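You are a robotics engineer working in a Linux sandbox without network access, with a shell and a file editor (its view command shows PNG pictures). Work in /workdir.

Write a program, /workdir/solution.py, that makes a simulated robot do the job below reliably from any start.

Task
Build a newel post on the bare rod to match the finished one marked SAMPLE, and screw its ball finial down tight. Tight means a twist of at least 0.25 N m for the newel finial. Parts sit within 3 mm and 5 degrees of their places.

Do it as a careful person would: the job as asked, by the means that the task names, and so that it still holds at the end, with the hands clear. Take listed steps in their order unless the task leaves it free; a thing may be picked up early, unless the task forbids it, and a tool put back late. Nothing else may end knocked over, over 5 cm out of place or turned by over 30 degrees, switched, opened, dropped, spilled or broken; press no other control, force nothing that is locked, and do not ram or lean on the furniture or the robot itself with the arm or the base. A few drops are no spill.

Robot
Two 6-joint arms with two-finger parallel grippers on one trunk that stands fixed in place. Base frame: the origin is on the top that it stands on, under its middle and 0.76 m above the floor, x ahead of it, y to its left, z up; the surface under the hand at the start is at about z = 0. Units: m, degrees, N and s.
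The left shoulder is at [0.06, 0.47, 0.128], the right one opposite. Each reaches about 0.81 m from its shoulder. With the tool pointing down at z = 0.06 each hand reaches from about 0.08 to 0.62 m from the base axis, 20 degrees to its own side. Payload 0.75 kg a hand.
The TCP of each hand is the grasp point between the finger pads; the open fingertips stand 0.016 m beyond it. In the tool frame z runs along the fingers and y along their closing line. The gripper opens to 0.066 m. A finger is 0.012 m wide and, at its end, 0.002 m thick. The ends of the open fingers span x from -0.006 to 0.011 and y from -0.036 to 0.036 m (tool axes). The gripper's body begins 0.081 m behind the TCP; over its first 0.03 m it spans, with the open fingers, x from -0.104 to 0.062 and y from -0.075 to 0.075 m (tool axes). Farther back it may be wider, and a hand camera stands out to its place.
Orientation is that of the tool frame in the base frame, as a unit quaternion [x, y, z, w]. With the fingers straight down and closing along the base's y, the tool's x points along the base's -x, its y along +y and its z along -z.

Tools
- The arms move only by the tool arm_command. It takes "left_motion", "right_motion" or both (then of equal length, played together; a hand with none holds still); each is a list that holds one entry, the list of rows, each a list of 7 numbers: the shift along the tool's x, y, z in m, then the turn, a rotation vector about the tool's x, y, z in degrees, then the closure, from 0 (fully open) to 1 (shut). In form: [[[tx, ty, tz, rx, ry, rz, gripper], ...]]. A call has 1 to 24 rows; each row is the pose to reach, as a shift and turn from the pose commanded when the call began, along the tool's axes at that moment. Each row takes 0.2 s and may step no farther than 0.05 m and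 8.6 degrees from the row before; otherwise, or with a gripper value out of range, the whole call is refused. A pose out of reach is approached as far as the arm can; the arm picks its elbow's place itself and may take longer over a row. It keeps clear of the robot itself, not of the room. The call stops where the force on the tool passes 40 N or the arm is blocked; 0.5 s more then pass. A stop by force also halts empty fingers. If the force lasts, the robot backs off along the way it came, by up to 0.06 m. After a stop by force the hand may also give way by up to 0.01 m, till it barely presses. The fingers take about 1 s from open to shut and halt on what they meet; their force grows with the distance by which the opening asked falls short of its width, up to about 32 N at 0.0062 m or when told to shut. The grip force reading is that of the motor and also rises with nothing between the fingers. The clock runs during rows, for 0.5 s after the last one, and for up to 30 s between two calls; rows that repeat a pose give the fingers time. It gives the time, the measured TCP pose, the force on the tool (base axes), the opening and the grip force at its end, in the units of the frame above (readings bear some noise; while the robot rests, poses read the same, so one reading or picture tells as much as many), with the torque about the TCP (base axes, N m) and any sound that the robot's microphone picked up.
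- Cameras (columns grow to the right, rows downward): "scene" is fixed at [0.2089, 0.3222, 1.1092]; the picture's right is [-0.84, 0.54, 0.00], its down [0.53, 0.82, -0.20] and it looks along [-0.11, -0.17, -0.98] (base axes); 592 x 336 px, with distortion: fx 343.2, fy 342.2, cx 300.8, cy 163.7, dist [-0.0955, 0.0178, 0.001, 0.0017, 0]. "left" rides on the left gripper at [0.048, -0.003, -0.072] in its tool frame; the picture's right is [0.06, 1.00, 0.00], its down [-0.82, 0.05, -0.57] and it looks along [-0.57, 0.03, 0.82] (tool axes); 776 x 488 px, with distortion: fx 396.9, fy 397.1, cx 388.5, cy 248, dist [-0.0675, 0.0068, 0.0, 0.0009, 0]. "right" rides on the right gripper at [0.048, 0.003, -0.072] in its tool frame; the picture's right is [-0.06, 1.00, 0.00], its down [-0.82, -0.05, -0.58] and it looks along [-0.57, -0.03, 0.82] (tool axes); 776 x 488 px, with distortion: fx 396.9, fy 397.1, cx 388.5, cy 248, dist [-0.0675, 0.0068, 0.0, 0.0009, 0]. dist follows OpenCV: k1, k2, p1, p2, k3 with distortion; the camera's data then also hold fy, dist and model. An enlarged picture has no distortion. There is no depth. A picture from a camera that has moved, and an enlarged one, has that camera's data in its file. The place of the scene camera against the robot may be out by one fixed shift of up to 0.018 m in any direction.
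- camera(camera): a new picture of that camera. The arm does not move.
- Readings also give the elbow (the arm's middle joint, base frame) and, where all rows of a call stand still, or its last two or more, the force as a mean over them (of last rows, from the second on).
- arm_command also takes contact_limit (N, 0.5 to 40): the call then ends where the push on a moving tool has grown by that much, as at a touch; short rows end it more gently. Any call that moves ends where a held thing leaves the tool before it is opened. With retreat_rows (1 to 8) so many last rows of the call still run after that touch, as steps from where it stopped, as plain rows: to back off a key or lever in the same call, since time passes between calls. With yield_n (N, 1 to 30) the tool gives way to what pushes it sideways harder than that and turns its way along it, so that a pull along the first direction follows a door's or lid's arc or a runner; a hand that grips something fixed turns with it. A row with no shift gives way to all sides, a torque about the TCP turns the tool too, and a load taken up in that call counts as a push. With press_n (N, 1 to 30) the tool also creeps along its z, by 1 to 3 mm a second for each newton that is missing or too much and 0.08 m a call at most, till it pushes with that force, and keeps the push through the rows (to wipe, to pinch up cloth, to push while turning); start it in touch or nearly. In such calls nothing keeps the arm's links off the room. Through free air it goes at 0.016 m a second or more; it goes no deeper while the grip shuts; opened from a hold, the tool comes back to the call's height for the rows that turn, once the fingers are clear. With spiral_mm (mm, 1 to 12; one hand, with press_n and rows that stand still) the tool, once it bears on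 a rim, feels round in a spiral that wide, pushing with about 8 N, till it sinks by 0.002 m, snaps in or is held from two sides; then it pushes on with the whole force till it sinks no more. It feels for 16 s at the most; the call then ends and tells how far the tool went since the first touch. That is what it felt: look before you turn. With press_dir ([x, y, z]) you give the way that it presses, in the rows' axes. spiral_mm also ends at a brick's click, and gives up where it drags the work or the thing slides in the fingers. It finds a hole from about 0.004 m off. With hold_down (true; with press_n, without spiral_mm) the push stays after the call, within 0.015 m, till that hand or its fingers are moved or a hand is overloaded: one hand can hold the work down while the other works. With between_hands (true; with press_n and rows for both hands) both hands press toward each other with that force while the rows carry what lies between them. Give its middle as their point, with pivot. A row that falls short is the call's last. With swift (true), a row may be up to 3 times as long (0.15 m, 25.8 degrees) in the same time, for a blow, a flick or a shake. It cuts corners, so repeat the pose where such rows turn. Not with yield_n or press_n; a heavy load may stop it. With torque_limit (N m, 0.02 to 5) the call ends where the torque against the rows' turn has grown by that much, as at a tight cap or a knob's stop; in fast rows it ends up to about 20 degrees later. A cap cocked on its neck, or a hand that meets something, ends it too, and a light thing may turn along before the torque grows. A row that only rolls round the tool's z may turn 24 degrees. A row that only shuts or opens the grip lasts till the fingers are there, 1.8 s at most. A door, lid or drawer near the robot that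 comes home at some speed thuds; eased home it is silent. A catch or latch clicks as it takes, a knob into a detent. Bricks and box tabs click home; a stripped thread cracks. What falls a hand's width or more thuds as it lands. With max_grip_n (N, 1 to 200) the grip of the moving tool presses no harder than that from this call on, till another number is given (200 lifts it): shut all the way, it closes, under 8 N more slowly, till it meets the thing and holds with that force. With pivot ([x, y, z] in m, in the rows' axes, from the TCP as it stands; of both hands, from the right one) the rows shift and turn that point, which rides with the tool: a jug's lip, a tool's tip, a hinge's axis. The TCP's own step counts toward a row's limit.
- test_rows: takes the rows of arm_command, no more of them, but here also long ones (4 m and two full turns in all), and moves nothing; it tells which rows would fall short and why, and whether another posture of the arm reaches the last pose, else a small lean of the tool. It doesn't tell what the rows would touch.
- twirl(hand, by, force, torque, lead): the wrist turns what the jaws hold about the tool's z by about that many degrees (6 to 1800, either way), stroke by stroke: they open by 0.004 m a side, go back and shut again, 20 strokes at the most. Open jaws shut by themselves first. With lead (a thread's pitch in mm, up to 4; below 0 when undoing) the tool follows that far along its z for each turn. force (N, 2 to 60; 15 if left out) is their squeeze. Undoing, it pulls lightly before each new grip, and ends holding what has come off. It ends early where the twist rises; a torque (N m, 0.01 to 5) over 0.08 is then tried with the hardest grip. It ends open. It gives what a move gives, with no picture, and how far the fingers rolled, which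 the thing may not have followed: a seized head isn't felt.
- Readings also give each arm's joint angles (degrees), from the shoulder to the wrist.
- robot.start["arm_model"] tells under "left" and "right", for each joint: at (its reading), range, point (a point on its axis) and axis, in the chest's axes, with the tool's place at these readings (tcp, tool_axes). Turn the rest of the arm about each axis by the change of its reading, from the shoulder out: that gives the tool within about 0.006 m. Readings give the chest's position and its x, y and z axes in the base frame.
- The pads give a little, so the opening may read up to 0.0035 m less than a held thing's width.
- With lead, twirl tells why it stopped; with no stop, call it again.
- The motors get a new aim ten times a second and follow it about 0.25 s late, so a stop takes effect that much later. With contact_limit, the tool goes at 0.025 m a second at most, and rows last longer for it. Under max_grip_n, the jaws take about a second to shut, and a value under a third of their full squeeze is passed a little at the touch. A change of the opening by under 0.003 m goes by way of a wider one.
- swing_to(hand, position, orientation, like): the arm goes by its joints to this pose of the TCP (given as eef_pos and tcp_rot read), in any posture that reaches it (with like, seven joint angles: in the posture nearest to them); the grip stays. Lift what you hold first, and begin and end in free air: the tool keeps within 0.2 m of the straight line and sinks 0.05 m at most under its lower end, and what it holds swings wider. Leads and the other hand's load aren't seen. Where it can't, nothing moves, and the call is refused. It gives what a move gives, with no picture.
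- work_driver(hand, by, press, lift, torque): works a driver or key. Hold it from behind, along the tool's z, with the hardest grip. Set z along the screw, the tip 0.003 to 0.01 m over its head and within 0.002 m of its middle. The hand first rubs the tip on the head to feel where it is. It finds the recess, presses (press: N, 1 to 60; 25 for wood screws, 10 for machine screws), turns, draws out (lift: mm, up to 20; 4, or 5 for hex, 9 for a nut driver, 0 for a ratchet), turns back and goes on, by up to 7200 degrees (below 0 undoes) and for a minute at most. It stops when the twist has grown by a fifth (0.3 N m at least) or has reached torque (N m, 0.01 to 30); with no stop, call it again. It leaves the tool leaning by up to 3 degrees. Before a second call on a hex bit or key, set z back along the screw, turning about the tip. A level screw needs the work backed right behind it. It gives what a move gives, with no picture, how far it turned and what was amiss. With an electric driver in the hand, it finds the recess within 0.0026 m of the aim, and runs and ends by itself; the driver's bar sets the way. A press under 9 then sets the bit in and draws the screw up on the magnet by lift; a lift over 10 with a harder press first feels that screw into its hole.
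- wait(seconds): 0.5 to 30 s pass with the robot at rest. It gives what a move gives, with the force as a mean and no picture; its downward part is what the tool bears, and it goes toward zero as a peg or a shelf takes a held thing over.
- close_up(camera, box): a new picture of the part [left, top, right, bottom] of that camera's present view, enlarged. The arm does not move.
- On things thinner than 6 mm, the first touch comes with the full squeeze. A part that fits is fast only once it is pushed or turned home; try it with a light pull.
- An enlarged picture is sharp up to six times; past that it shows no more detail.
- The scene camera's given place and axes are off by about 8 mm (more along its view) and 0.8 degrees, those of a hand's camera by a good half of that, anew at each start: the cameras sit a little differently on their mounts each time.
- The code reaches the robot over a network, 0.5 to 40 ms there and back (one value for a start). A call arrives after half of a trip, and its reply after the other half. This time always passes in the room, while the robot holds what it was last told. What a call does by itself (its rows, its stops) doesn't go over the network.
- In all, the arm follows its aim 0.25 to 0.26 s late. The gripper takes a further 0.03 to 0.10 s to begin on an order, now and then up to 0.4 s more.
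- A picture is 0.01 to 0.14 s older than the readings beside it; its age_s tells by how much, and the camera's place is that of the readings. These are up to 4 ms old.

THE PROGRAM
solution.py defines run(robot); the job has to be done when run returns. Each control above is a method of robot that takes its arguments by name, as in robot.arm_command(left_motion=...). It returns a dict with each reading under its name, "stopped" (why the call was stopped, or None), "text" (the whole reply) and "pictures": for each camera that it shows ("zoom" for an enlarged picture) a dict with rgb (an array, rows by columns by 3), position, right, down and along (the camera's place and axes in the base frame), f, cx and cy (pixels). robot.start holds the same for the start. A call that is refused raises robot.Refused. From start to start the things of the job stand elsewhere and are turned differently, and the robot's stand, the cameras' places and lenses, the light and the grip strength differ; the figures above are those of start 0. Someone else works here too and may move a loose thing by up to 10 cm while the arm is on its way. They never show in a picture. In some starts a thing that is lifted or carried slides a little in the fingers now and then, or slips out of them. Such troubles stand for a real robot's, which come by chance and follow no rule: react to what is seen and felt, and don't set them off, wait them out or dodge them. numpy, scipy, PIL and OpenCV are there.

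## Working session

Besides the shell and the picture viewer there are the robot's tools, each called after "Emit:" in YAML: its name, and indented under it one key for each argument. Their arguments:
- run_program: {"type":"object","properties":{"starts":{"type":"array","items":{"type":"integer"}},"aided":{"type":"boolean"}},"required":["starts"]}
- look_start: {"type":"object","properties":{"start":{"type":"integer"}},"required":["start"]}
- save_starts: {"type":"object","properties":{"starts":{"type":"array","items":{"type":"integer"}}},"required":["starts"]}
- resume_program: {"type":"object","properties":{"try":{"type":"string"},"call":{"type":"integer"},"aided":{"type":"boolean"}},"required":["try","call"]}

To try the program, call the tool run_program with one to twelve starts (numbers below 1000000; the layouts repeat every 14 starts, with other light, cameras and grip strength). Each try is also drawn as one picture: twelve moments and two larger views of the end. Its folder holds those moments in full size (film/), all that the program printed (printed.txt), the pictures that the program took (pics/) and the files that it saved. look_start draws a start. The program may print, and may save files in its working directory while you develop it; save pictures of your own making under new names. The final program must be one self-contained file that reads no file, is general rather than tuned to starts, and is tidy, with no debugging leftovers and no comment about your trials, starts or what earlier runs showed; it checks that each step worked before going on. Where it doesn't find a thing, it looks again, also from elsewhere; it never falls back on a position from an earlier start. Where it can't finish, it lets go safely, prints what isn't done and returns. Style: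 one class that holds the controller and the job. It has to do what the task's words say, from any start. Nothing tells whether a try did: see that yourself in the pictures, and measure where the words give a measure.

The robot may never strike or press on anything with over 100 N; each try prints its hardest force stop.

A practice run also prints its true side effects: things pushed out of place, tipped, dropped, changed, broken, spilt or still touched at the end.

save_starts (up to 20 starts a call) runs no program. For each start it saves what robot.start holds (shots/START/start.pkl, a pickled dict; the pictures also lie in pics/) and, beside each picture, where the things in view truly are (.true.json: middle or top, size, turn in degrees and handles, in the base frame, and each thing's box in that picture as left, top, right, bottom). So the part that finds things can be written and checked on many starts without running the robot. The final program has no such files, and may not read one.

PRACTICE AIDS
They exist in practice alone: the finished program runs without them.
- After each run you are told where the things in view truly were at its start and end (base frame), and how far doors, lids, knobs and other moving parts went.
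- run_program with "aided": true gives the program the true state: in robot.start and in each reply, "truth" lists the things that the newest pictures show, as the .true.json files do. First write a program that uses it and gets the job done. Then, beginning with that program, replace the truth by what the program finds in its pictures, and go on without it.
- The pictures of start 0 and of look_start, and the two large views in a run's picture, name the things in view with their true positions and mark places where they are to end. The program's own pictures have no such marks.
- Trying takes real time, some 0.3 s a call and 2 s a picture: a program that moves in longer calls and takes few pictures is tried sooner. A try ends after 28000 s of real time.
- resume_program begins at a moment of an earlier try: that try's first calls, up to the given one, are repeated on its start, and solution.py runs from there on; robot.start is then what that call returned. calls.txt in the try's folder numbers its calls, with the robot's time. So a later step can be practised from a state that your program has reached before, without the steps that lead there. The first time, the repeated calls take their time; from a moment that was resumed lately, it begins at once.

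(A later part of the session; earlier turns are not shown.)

```bash
cd /workdir && wc -l src/*.py && cat src/a_head.py && cat src/c_ctrl.py
```

```text
  272 src/a_head.py
  536 src/b_vision.py
  348 src/c_ctrl.py
  639 src/d_job.py
    3 src/z_tail.py
 1798 total
"""Build a newel post on the bare rod to match the sample, and screw its finial tight.

One hand carries the parts with its fingers leaning, so that its camera looks straight down
and the rod passes the gripper while a part is lowered to its seat. The hand that reaches
over the rod upright then turns the finial down. Lengths are in metres, angles in degrees.
"""
import contextlib
import functools
import itertools
from types import SimpleNamespace

import cv2
import numpy as np
from scipy.optimize import least_squares, linear_sum_assignment
from scipy.spatial.distance import cdist
from scipy.spatial.transform import Rotation

UP = np.array([0.0, 0.0, 1.0])

# The arm: link lengths, joint ranges, and how far a joint rests from its command.
ELBOW_OFFSET, UPPER_ARM, FOREARM, WRIST_TO_TCP, LINK_RADIUS = 0.06, 0.30, 0.30, 0.20, 0.033
LEAST_REACH = 0.188
JOINT_LOW = np.array([-175.0, -104.0, 2.0, -175.0, -105.0, -175.0])
JOINT_HIGH = np.array([175.0, 70.0, 178.0, 175.0, 126.0, 175.0])
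JOINT_PLAY = np.array([0.13, 0.92, 0.50, 0.13, 0.20, 0.18])
JOINT_SAG = np.array([0.0, -1.13, -0.45, 0.0, 0.0, 0.0])
JOINT_SCATTER = np.array([0.09, 0.14, 0.21, 0.16, 0.18, 0.14])
SAG_PER_METRE = np.array([0.4, 3.0, 2.0, 1.0, 1.0, 1.0])
FULL_OPENING = 0.066
PAD_X = 0.0025
PINCH = np.array([PAD_X, 0.0, 0.009])
BALL_DEPTH = 0.006

# The robot's own mast and arm bases, as upright cylinders (x, y, radius, top, rounding of the top).
# The mast is taken stouter than it is, since a hand knows its place against it only to a centimetre.
ROBOT_POSTS = [(0.0, 0.0, 0.055, 0.04, 0.0), (0.0, 0.0, 0.042, 0.09, 0.0), (0.0, 0.0, 0.032, 1.0, 0.0),
               (0.06, 0.47, 0.105, 0.025, 0.0), (0.06, 0.47, 0.075, 0.16, 0.0),
               (0.06, -0.47, 0.105, 0.025, 0.0), (0.06, -0.47, 0.075, 0.16, 0.0)]
MAST_CLEARANCE = 0.085

# Outline of a fingertip in tool axes (y from the inner face), as the hand camera sees it.
FINGER_OUTLINE = np.array([[0.0147, 0.0050, -0.010], [0.0077, 0.0002, 0.016],
                           [-0.0027, 0.0002, 0.016], [-0.0096, 0.0019, -0.006]])

# The foot plate with its rod, and the board that the parts wait on.
PLATE_HALF, PLATE_TOP, FIRST_SEAT, BOLT_OFFSET, BOLT_RADIUS = 0.07, 0.008, 0.010, 0.0542, 0.0054
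ROD_RADIUS, ROD_TIP_RADIUS, ROD_TOP = 0.005, 0.004, 0.237
BOARD_TOP, BORE_RIM, POST_RADIUS = 0.015, 0.0075, 0.03
THREAD_PITCH, THREAD_START, FINIAL_START, TIGHT_TORQUE = 0.0015, 0.2153, 0.234, 0.25

# The lean of the fingers that lets the rod pass the gripper, how high over the rod a part arrives,
# and a height that clears both posts.
THREADING_LEAN, HOVER, CLEAR_HEIGHT = 44, 0.04, 0.36
ATTEMPTS = 6

# The stages of coming down on a part: the height over it, the length of a row, and how far round it is sought.
APPROACH = [(0.1, 0.03, 0.025), (0.045, 0.015, 0.006), (0.02, 0.007, 0.004), (0, 0.004, 0.003), (0, 0.004, 0.003)]

# Views of the plate as (distance, lean, twist), and how far the six joints and a camera's mount may be out.
CALIBRATION_VIEWS = [(0.41, 40, 25), (0.38, 45, 70), (0.37, 25, 45)]
CALIBRATION_DOUBT = np.array([1.4, 0.7, 0.7, 3.0, 3.0, 3.0, 0.4, 0.4, 0.4])

# Lengths of confirmed edge that hint at a part, and that leave no doubt of it.
FAINT, PLAIN = 0.046, 0.06

# Where a hand looks for things on its own side of the bench, the nearest place first.
SEARCH_SPOTS = [(0.12, 0.17), (0.14, 0.28), (0.2, 0.05), (0.26, 0.22), (0.06, 0.14), (0.3, 0.0)]

# Where it looks for a part, one view after the other, from where the part was last.
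SURVEY_OFFSETS = np.array([(0, 0, 0), (0, 0, 0), (0.05, 0.05, 0), (-0.1, 0, 0), (0.12, 0, 0), (0, -0.12, 0),
                           (0, 0.12, 0)])


def turned_part(outline, circles, grip, brass=False):
    """A part of revolution: outline and crisp circles as (radius, height), and where to hold it.

    Its crown is the height of the point that shows best from above.
    """
    outline = np.array(outline, float)
    return SimpleNamespace(outline=outline, circles=circles, grip=grip, brass=brass,
                           radius=outline[:, 0].max(), height=outline[-1, 1],
                           crown=outline[-1, 1] if circles else grip)


def ball_outline(radius, middle, latitude):
    """Outline of a ball from this latitude up to its top."""
    angles = np.radians(np.linspace(latitude, 90, 21))
    return list(zip(radius * np.cos(angles), middle + radius * np.sin(angles)))


FINIAL = "finial"
PARTS = {
    "foot cover": turned_part(
        [(0.030, 0.0003), (0.030, 0.0140), (0.0263, 0.0144), (0.0263, 0.0181), (0.0225, 0.0185),
         (0.0225, 0.022)], [(BORE_RIM, 0.022), (0.0222, 0.022), (0.026, 0.0182)], 0.009),
    "tube": turned_part(
        [(0.019, 0.0), (0.019, 0.055)], [(BORE_RIM, 0.055), (0.019, 0.055)], 0.035),
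    "collar": turned_part(
        [(0.0255, 0.0003), (0.0255, 0.0128), (0.0217, 0.0132), (0.0217, 0.016)],
        [(BORE_RIM, 0.016), (0.0214, 0.016)], 0.009, brass=True),
    "urn": turned_part(
        [(0.018, 0.0), (0.0172, 0.005), (0.0142, 0.011), (0.021, 0.0183), (0.0275, 0.029), (0.0288, 0.036),
         (0.0288, 0.040), (0.0257, 0.0465), (0.018, 0.053), (0.018, 0.060)],
        [(BORE_RIM, 0.060), (0.018, 0.060)], 0.037),
    "bead": turned_part(
        [(0.0135, 0.0), (0.0186, 0.004), (0.0223, 0.009), (0.0242, 0.0135), (0.026, 0.0165), (0.0249, 0.0198),
         (0.0267, 0.023), (0.0249, 0.0262), (0.026, 0.0295), (0.0242, 0.0325), (0.0223, 0.037), (0.0186, 0.042),
         (0.0135, 0.046)], [(BORE_RIM, 0.046)], 0.023, brass=True),
    "neck ring": turned_part(
        [(0.022, 0.0003), (0.022, 0.0128), (0.0187, 0.0132), (0.0187, 0.016)],
        [(BORE_RIM, 0.016), (0.0184, 0.016)], 0.009),
    FINIAL: turned_part(
        [(0.0152, 0.0), (0.0152, 0.0068), (0.0122, 0.008)] + ball_outline(0.0236, 0.0357, -61),
        [], 0.0357),
}


def top_of(stack):
    """The height that these parts come to on the plate."""
    return FIRST_SEAT + sum(PARTS[name].height for name in stack)


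def stacked(stack):
    """The rod with these parts on it, from the plate up, as one part."""
    outlines = [PARTS[name].outline * [1, 0.9999] + [0, top_of(stack[:i])] for i, name in enumerate(stack)]
    if FINIAL not in stack:
        outlines.append([(ROD_RADIUS, top_of(stack)), (ROD_RADIUS, ROD_TOP)])
    return turned_part(np.vstack(outlines), [], 0.0)


# ---------------------------------------------------------------- geometry

def turn(axis, degrees):
    """The rotation matrix about the x, y or z axis."""
    i, j = {"x": (1, 2), "y": (2, 0), "z": (0, 1)}[axis]
    matrix = np.eye(3)
    matrix[i, i] = matrix[j, j] = np.cos(np.radians(degrees))
    matrix[j, i] = np.sin(np.radians(degrees))
    matrix[i, j] = -matrix[j, i]
    return matrix


def from_rotvec(degrees):
    return Rotation.from_rotvec(degrees, degrees=True).as_matrix()


def to_rotvec(matrix):
    return Rotation.from_matrix(matrix).as_rotvec(degrees=True)


def unit(vector):
    return vector / (np.linalg.norm(vector, axis=-1, keepdims=True) + 1e-12)


def level_distance(a, b):
    return np.hypot(*(a[:2] - b[:2]))


def heading(azimuth):
    return np.array([np.cos(np.radians(azimuth)), np.sin(np.radians(azimuth)), 0.0])


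def bearing(vector):
    return np.degrees(np.arctan2(vector[1], vector[0]))


def fan(step, widest):
    """Angles to both sides of 0, the smallest first."""
    return sorted(range(-widest, widest + 1, step), key=abs)


def straight_line(start, end, step, angle):
    """Poses on the straight way between two poses, at most this step and this angle apart."""
    spin = to_rotvec(start[1].T @ end[1])
    count = int(max(np.linalg.norm(end[0] - start[0]) / step, np.linalg.norm(spin) / angle)) + 1
    return [(start[0] + (end[0] - start[0]) * t, start[1] @ from_rotvec(spin * t))
            for t in np.arange(1, count + 1) / count]


def leaning_tool(azimuth, lean):
    """Tool axes with level jaws, the fingers leaning toward the azimuth and the camera on top."""
    return turn("z", azimuth) @ turn("y", 180 - lean) @ turn("z", 180)


def tool_angles(tool):
    """The azimuth and the lean of a tool with level jaws."""
    azimuth = bearing(np.cross(UP, tool[:, 1]))
    return azimuth, np.degrees(np.arctan2(tool[:, 2] @ heading(azimuth), -tool[2, 2]))


def forward_kinematics(arm, q):
    axes = turn("z", arm.sense * q[0]) @ turn("y", q[1])
    point = arm.shoulder + axes @ [ELBOW_OFFSET, 0, UPPER_ARM]
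    axes = axes @ turn("y", q[2])
    point = point + FOREARM * axes[:, 2]
    axes = axes @ turn("z", arm.sense * q[3]) @ turn("y", q[4]) @ turn("z", arm.sense * q[5])
    return point + WRIST_TO_TCP * axes[:, 2], axes


def inverse_kinematics(arm, point, axes, margin=0.0):
    """Joint angles with the wrist bent forward, or None where the pose is out of reach."""
    wrist = point - WRIST_TO_TCP * axes[:, 2] - arm.shoulder
    reach, upper = np.linalg.norm(wrist), np.hypot(ELBOW_OFFSET, UPPER_ARM)
    if reach > upper + FOREARM - 0.001 - 0.002 * margin:
        return None
    crook = np.degrees(np.arctan2(ELBOW_OFFSET, UPPER_ARM))
    at_shoulder = np.degrees(np.arccos((upper**2 + reach**2 - FOREARM**2) / (2 * upper * reach)))
    at_elbow = np.degrees(np.arccos((upper**2 + FOREARM**2 - reach**2) / (2 * upper * FOREARM)))
    waist = bearing(wrist)
    shoulder = np.degrees(np.arctan2(np.hypot(*wrist[:2]), wrist[2])) - at_shoulder - crook
    elbow = 180 - at_elbow + crook
    rest = (turn("z", waist) @ turn("y", shoulder + elbow)).T @ axes
    q = np.array([arm.sense * waist, shoulder, elbow, arm.sense * bearing(rest[:, 2]),
                  np.degrees(np.arccos(np.clip(rest[2, 2], -1, 1))),
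                  arm.sense * bearing([-rest[2, 0], rest[2, 1]])])
    return q if np.all(q > JOINT_LOW + margin) and np.all(q < JOINT_HIGH - margin) else None


def box_points(x, y, z, counts):
    grids = [np.linspace(*span, count) for span, count in zip((x, y, z), counts)]
    return np.stack(np.meshgrid(*grids), -1).reshape(-1, 3)


def surface_points(part):
    """Points on a cylinder round the part, in its own axes."""
    return np.array([part.radius * heading(angle) + height * UP
                     for angle in range(0, 360, 30) for height in (0, part.height)])


@functools.cache
def finger_points(opening):
    """Points over both fingers, in tool axes."""
    points = [(x, side * (opening / 2 + y), 0.016 - 0.068 * t)
              for t in np.linspace(0, 1, 9) for side in (-1, 1)
              for x in (-0.003 - 0.023 * t, PAD_X, 0.008 + 0.020 * t)
              for y in (0.004 * t, 0.003 + 0.010 * t + 0.014 * t * t)]
    roots = [box_points((-0.022, 0.022), (side * opening / 2, side * (opening / 2 + 0.028)),
                        (-0.081, -0.05), (3, 3, 3)) for side in (-1, 1)]
    return np.vstack([points] + roots)


HAND_BODY = np.vstack([
    box_points((-0.032, 0.024), (-0.075, 0.075), (-0.111, -0.081), (4, 11, 2)),
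    box_points((-0.035, 0.024), (-0.035, 0.035), (-0.23, -0.11), (3, 4, 7)),
    box_points((0.044, 0.062), (-0.012, 0.012), (-0.090, -0.070), (2, 3, 2)),
    [(x, y, z) for y in (-0.023, 0.0, 0.023)
     for x, z in ((-0.103, -0.094), (-0.113, -0.116), (-0.084, -0.103), (-0.064, -0.112))]])


def link_points(arm, q):
    """Points along the middle of the upper arm and the forearm."""
    upper = turn("z", arm.sense * q[0]) @ turn("y", q[1])
    elbow = arm.shoulder + upper @ [ELBOW_OFFSET, 0, UPPER_ARM]
    return np.vstack([arm.shoulder + np.outer(np.linspace(0.15, UPPER_ARM, 6), upper[:, 2]),
                      elbow + np.outer(np.linspace(0, FOREARM, 11), (upper @ turn("y", q[2]))[:, 2])])


def gap_to_posts(points, posts):
    """Least distance from the points to upright cylinders given as (x, y, radius, top, rounding)."""
    x, y, radius, top, rounding = np.asarray(posts, float).T
    sideways = np.hypot(points[:, :1] - x, points[:, 1:2] - y) - radius + rounding
    above = points[:, 2:] - top + rounding
    outside = np.hypot(np.maximum(sideways, 0), np.maximum(above, 0))
    return (outside + np.minimum(np.maximum(sideways, above), 0) - rounding).min()


def cylinder_round(name, foot):
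    """An upright cylinder that takes in a standing part."""
    part = PARTS[name]
    return (*foot[:2], part.radius, foot[2] + part.height, part.radius if name == FINIAL else 0.0)




# ---------------------------------------------------------------- the controller and the job

@contextlib.contextmanager
def noting_setback():
    """Report a step that failed, and go on after it."""
    try:
        yield
    except RuntimeError as trouble:
        print(f"Setback: {trouble}.")


class NewelBuilder:
    """Drives the robot and builds the post. A step that fails raises RuntimeError."""

    def __init__(self, robot):
        self.robot = robot
        self.readings = robot.start
        self.arms = [self.describe_arm(hand) for hand in ("left", "right")]
        self.rod = None             # where the plate with the rod was seen last
        self.sample = None          # where the sample stands
        self.order = list(PARTS)    # the sample's parts from the bottom up, once it has been read
        self.loose = {}             # where the parts that are still to be fitted stand
        self.last_seen = {}         # about where each part was last, on the bench or in a hand
        self.stack = []             # the parts on the rod, from the bottom up

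    def describe_arm(self, hand):
        model, picture = self.robot.start["arm_model"][hand], self.robot.start["pictures"][hand]
        tcp, tool = np.array(self.readings[hand + "_eef_pos"]), np.array(model["tool_axes"]).T
        shoulder = np.add(self.readings["chest position"], model["point"][1])
        camera = make_view(picture)
        return SimpleNamespace(
            hand=hand, shoulder=shoulder, side=np.sign(shoulder[1]), sense=np.sign(model["axis"][0][2]),
            command=(tcp, tool), closure=0.0, trend=np.zeros(6), offsets=np.zeros(6),
            lag=np.stack([JOINT_SAG, JOINT_PLAY], 1),
            lag_doubt=np.array([np.diag([0.2, 0.03 + 0.15 * play]) ** 2 for play in JOINT_PLAY]),
            mount=tool.T @ (camera.position - tcp), mount_axes=tool.T @ camera.axes,
            mount_twist=np.zeros(3), post=None, backdrop=None, held=None)

    def other(self, arm):
        return self.arms[arm is self.arms[0]]

    def nearest_arm(self, point):
        return min(self.arms, key=lambda arm: np.linalg.norm(arm.shoulder - point))

    # ------------------------------------------------------------ commanding the soft arms

    def call(self, control, **arguments):
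        try:
            reply = getattr(self.robot, control)(**arguments)
        except self.robot.Refused as refusal:
            raise RuntimeError(f"{control} was refused: {refusal}") from refusal
        if "left_eef_pos" in reply:
            self.readings = reply
        return reply

    def reading(self, arm, name):
< truncated lines 338-359 >
...n_lag(self, arm, before):
        """Update each joint's sag and play from the move just made, as a Kalman filter does."""
        q, commanded = self.joints(arm), inverse_kinematics(arm, *arm.command)
        if commanded is None or np.abs(commanded - q).max() > 12:
            return
        for joint, (lag, doubt) in enumerate(zip(arm.lag, arm.lag_doubt)):
            share = np.array([1.0, arm.trend[joint]])
            surprise = commanded[joint] - q[joint] - share @ lag
            sliding = (q[joint] - before[joint]) * arm.trend[joint] > 0.08
            if sliding or surprise * arm.trend[joint] > 0:
                gain = doubt @ share / (share @ doubt @ share + JOINT_SCATTER[joint] ** 2)
                lag += gain * surprise
                doubt -= np.outer(gain, share @ doubt)

    def doubt_sag(self, arm, distance):
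        """The sag changes with the posture, and with the load as if the hand had gone some way."""
        arm.lag_doubt[:, 0, 0] += (distance * SAG_PER_METRE) ** 2 + 0.02**2

    def send(self, arm, poses, **options):
        """Command a run of poses as rows. Gives the reason if the robot stopped short."""
        rows, last = [], arm.command
        for pose in poses:
            rows += straight_line(last, pose, 0.048, 25 if options.get("swift") else 8.3)
            last = pose
        for first in range(0, len(rows), 24):
            batch, (origin, frame) = rows[first:first + 24], arm.command
            motion = [np.r_[frame.T @ (point - origin), to_rotvec(frame.T @ axes), arm.closure].tolist()
                      for point, axes in batch]
            reply = self.call("arm_command", **{arm.hand + "_motion": [motion]}, **options)
            arm.command = batch[-1]
            if reply["stopped"] or "out of reach" in reply["text"]:
                lag = 0 if reply["stopped"] else arm.lag[:, 0] + arm.trend * arm.lag[:, 1]
                arm.command = forward_kinematics(arm, self.joints(arm) + lag)
                arm.lag_doubt[:, 0, 0] += 0.3**2
                return reply["stopped"] or "a pose was out of reach"
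        return None

    def follow(self, arm, path, free=True, **options):
        """Take the true TCP through these poses. Says whether a limit on the torque ended the move.

        In free air the arm's sag is learnt on the way.
        """
        q = start = self.joints(arm)
        commands = []
        for pose in path:
            q, command = self.aim(arm, q, *pose)
            commands.append(forward_kinematics(arm, command))
        self.doubt_sag(arm, min(np.linalg.norm(path[-1][0] - self.pose(arm)[0]), 0.2))
        stopped = self.send(arm, commands, **options)
        if arm.held:
            name = arm.held.name
            self.last_seen[name] = self.pose(arm)[0]
            if self.reading(arm, "gripper_width") < arm.held.width - 0.008:
                arm.held = None
                raise RuntimeError(f"the {name} slipped out of the fingers")
        if stopped and not ("torque_limit" in options and "torque" in stopped):
            raise RuntimeError(f"the {arm.hand} arm was stopped: {stopped}")
        if free:
            self.learn_lag(arm, start)
        return bool(stopped)

    def move(self, arm, point, axes, step=0.025, **options):
        self.follow(arm, straight_line(self.pose(arm), (point, axes), step, 6.0), **options)

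    def settle(self, arm, point, axes, tolerance=0.0007):
        """Move to a pose close by and correct until the readings agree with it sideways."""
        for _ in range(4):
            self.move(arm, point, axes, 0.005)
            if np.linalg.norm((self.pose(arm)[0] - point) * [1, 1, 0.3]) < tolerance:
                break

    def set_jaws(self, arm, opening, force=200):
        """Open or shut the jaws where the hand is, and give the opening that they come to."""
        arm.closure = float(np.clip(1 - opening / FULL_OPENING, 0, 1))
        self.send(arm, [arm.command] * 4, max_grip_n=force)
        return float(self.reading(arm, "gripper_width"))

    # ------------------------------------------------------------ keeping clear

    def obstacles(self, but=None):
        """Everything known to stand on the bench, as upright cylinders."""
        posts = [cylinder_round(name, place) for name, place in self.loose.items() if name != but]
        if self.sample is not None:
            neck = top_of(PARTS) - PARTS[FINIAL].height
            posts += [(*self.sample[:2], POST_RADIUS, neck, 0.0), cylinder_round(FINIAL, self.sample + neck * UP)]
        if self.rod is not None and but != "post":
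            posts += [(*self.rod[:2], ROD_RADIUS, ROD_TOP, 0.0), (*self.rod[:2], POST_RADIUS, top_of(self.stack), 0.0)]
        return np.array(posts + ROBOT_POSTS)

    def room(self, arm, pose, opening=None, but=None):
        """How far the arm, and what it holds, stays from everything else at this pose."""
        q = inverse_kinematics(arm, *pose, margin=3.0)
        if q is None:
            return -1.0
        opening = (1 - arm.closure) * FULL_OPENING if opening is None else opening
        front = finger_points(arm.held.width if arm.held else opening)
        if arm.held:
            front = np.vstack([front, surface_points(PARTS[arm.held.name]) @ arm.held.axes.T + arm.held.position])
        body, front = (points @ pose[1].T + pose[0] for points in (HAND_BODY, front))
        posts, links = self.obstacles(but), link_points(arm, q)
        other = self.other(arm)
        tcp, tool = self.pose(other)
        neighbour = np.vstack([link_points(other, self.joints(other) + other.offsets), HAND_BODY[::3] @ tool.T + tcp])
        return min(gap_to_posts(body, posts), gap_to_posts(front, posts), body[:, 2].min() - BOARD_TOP,
                   gap_to_posts(links, posts) - LINK_RADIUS, np.linalg.norm(links[-1] - arm.shoulder) - LEAST_REACH,
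                   cdist(np.vstack([body, front, links]), neighbour).min() - LINK_RADIUS)

    def travel(self, arm, point, axes):
        """Go by the joints to a pose in free air, in as wide an arc as it takes to keep clear."""
        start, goal = self.joints(arm) + arm.offsets, inverse_kinematics(arm, point, axes)
        if goal is None:
            raise RuntimeError(f"the {arm.hand} arm can't reach {np.round(point, 3)}")
        t = np.linspace(0, 1, int(np.linalg.norm(goal - start) / 7) + 4)[1:, None]
        wanted = min(0.03, self.room(arm, (point, axes)), max(self.room(arm, self.pose(arm)), 0.01)) - 0.003
        bulges = sorted(itertools.product((0, -15, 15), (0, -10, -25, 15), (0, -15, -35, 20)), key=np.linalg.norm)
        best = None, 0.003
        for bulge in bulges:
            path = [forward_kinematics(arm, q) for q in start + t * (goal - start) + 4 * t * (1 - t) * [*bulge, 0, 0, 0]]
            room = min(self.room(arm, pose) for pose in path)
            best = max(best, (path, room), key=lambda plan: plan[1])
            if room > wanted:
                break
        if best[0] is None:
            raise RuntimeError(f"the {arm.hand} arm has no clear way to {np.round(point, 3)}")
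        self.follow(arm, best[0])

    def rise(self, arm, height):
        """Lift the hand straight up to this height, or as far as it reaches."""
        point, axes = self.pose(arm)
        path = straight_line((point, axes), (np.array([*point[:2], max(height, point[2])]), axes), 0.02, 6.0)
        path = list(itertools.takewhile(lambda pose: inverse_kinematics(arm, *pose, margin=3.0) is not None, path))
        if path:
            self.follow(arm, path)

    def park(self, arm):
        self.travel(arm, np.array([arm.shoulder[0] + 0.3, arm.shoulder[1], CLEAR_HEIGHT]), leaning_tool(180, 0))

    def make_way(self, arm, place):
        """Park the other arm if its hand is near a place where this one is to go."""
        if level_distance(self.pose(self.other(arm))[0], place) < 0.19:
            self.park(self.other(arm))

    # ------------------------------------------------------------ looking

    def camera_pose(self, arm, q, offsets, twist):
        tcp, tool = forward_kinematics(arm, q + offsets)
        tips = np.array([PAD_X, 0, 0.016])
        mount = tips + from_rotvec(twist) @ (arm.mount - tips)
        return tcp + tool @ mount, tool @ from_rotvec(twist) @ arm.mount_axes

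    def calibrated(self, arm, picture):
        """A picture from the hand's camera as a view at its true pose, with the fingers masked."""
        q = self.joints(arm)
        view = make_view(picture, *self.camera_pose(arm, q, arm.offsets, arm.mount_twist))
        view.q, (tcp, tool) = q, self.pose(arm)
        opening = float(self.reading(arm, "gripper_width"))
        for side in (-1, 1):
            outline = FINGER_OUTLINE * [1, side, 1] + [0, side * opening / 2, 0]
            a, b, c, d = project(view, outline @ tool.T + tcp)
            far = 2 * view.focal[0]
            corners = np.array([b + far * unit(a - b), b, c, c + far * unit(d - c)])
            cv2.fillPoly(view.blind, [corners.round().astype(np.int32)], 1)
        view.blind = cv2.dilate(view.blind, np.ones((9, 9), np.uint8))
        return view

    def look(self, arm):
        return self.calibrated(arm, self.call("camera", camera=arm.hand)["pictures"][arm.hand])

    def box_around(self, arm, point):
        """The part of the hand camera's picture that shows a hand's width around the point."""
        lens = make_view(self.robot.start["pictures"][arm.hand],
                         *self.camera_pose(arm, self.joints(arm), arm.offsets, arm.mount_twist))
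        size = np.array(lens.blind.shape[::-1])
        reach = 0.065 * lens.focal[0] / np.linalg.norm(point - lens.position)
        middle = np.clip(project(lens, point), reach, size - reach)
        return [int(edge) for edge in (*(middle - reach), *(middle + reach))]

    def look_closely(self, arm, box):
        view = self.calibrated(arm, self.call("close_up", camera=arm.hand, box=box)["pictures"]["zoom"])
        view.box = box
        return view

    def viewing_pose(self, arm, target, distance, lean, azimuth):
        """The pose whose camera has the target in the middle of its picture."""
        tool = leaning_tool(azimuth, lean)
        return target - tool @ (arm.mount + distance * arm.mount_axes[:, 2]), tool

    def go_to_first(self, arm, poses, room=0.025):
        """Travel to the first of these poses that has room."""
        pose = next((pose for pose in poses if self.room(arm, pose) > room), None)
        if pose is None:
            raise RuntimeError(f"the {arm.hand} hand has no room to look from")
        self.travel(arm, *pose)

    def look_down(self, arm, target, distance, lean, twist):
        """Look at a place from above, the fingers turned by about `twist` from the arm toward the back."""
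        self.make_way(arm, target)
        azimuth = bearing(target - arm.shoulder) - arm.side * twist
        self.go_to_first(arm, (self.viewing_pose(arm, target, distance + farther, lean + more, azimuth + change)
                               for more in (0, 10, 20) for farther in (0, 0.04, 0.08) for change in fan(15, 90)))
        return self.look(arm)

    def look_across(self, arm, foot, azimuth):
        """Look at a post from the side, from about this bearing."""
        self.go_to_first(arm, (self.viewing_pose(arm, foot + 0.14 * UP, 0.32, -34, azimuth + change)
                               for change in fan(10, 120)))
        return self.look(arm)

    # ------------------------------------------------------------ calibrating

    def calibrate(self):
        """Find the arms' joint offsets and their cameras' mounts from three views of the plate each.

        One arm looks before and after the other, so that it shows if the plate is moved meanwhile.
        """
        inner = self.nearest_arm(self.sample)
        outer = self.other(inner)
        for shift in (0, 10, -10):
            sightings = [self.view_plate(arm, distance, lean, twist + shift) for arm, (distance, lean, twist)
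                         in zip((outer, outer, inner, inner, inner, outer), 2 * CALIBRATION_VIEWS)]
            for arm in self.arms:
                self.calibrate_mount(arm, [view for viewer, view, _ in sightings if viewer is arm])
            if self.calibrate_joints(sightings):
                return
        raise RuntimeError("the views of the plate don't agree")

    def view_plate(self, arm, distance, lean, twist):
        """Gives the arm, its view of the plate from above, and the plate's fit in that view."""
        for change in (0, 20, -20, 40):
            view = self.look_down(arm, self.rod, distance, lean, twist + change)
            fit = find_post(view, self.rod, 0.16, self.stack, 4)
            if fit:
                self.rod = fit.position * [1, 1, 0]
                return arm, view, fit
        raise RuntimeError("the plate isn't to be seen from above")

    def calibrate_mount(self, arm, views):
        """Find where the camera sits on the hand from the open fingers, which are dark in every view."""
        darkest = np.minimum(np.max([view.rgb for view in views], axis=0), 110)
        view = make_view(self.robot.start["pictures"][arm.hand], arm.mount, arm.mount_axes, darkest)
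        edges = finger_edges(float(self.reading(arm, "gripper_width")))
        shifts = box_points((-0.015, 0.015), (-0.015, 0.015), (-0.015, 0.015), (37, 37, 16)) @ view.axes.T
        shift, _ = best_shift(view, edges, shifts, 3.0)
        fit = fit_pose(view, lambda camera: edges, shift, np.eye(3), 0.003, 0.5, (6, 4, 3, 2), PINCH)
        if fit.support > 0.6:
            arm.mount, arm.mount_axes = fit.axes.T @ (arm.mount - fit.position), fit.axes.T @ arm.mount_axes

    def calibrate_joints(self, sightings):
        """Fit the joints' offsets to views of a plate that stood still. Says whether the views agree."""
        first = bearing(sightings[0][2].axes[:, 0])

        def misfit(x):
            plate, flat, unknowns = np.array([x[0], x[1], 0]) / 1000, turn("z", x[2]), x[3:].reshape(2, 9)
            errors = [(unknowns / CALIBRATION_DOUBT).ravel()]
            for arm, view, fit in sightings:
                offsets, twist = np.split(unknowns[int(arm is self.arms[1])], [6])
                seen = fit.axes @ turn("z", 90 * np.round((first - bearing(fit.axes[:, 0])) / 90))
                position, axes = self.camera_pose(arm, view.q, offsets, twist)
                errors += [(plate + flat @ seen.T @ (view.position - fit.position) - position) / 0.0015,
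                           to_rotvec(flat @ seen.T @ view.axes @ axes.T) / 0.3]
            return np.concatenate(errors)

        best = least_squares(misfit, np.r_[1000 * self.rod[:2], first, np.zeros(18)])
        agreed = np.abs(best.fun).max() < 3.5
        if agreed:
            self.rod = np.array([*best.x[:2], 0]) / 1000
            for arm, unknowns in zip(self.arms, best.x[3:].reshape(2, 9)):
                arm.offsets, arm.mount_twist = np.split(unknowns, [6])
        return agreed
```

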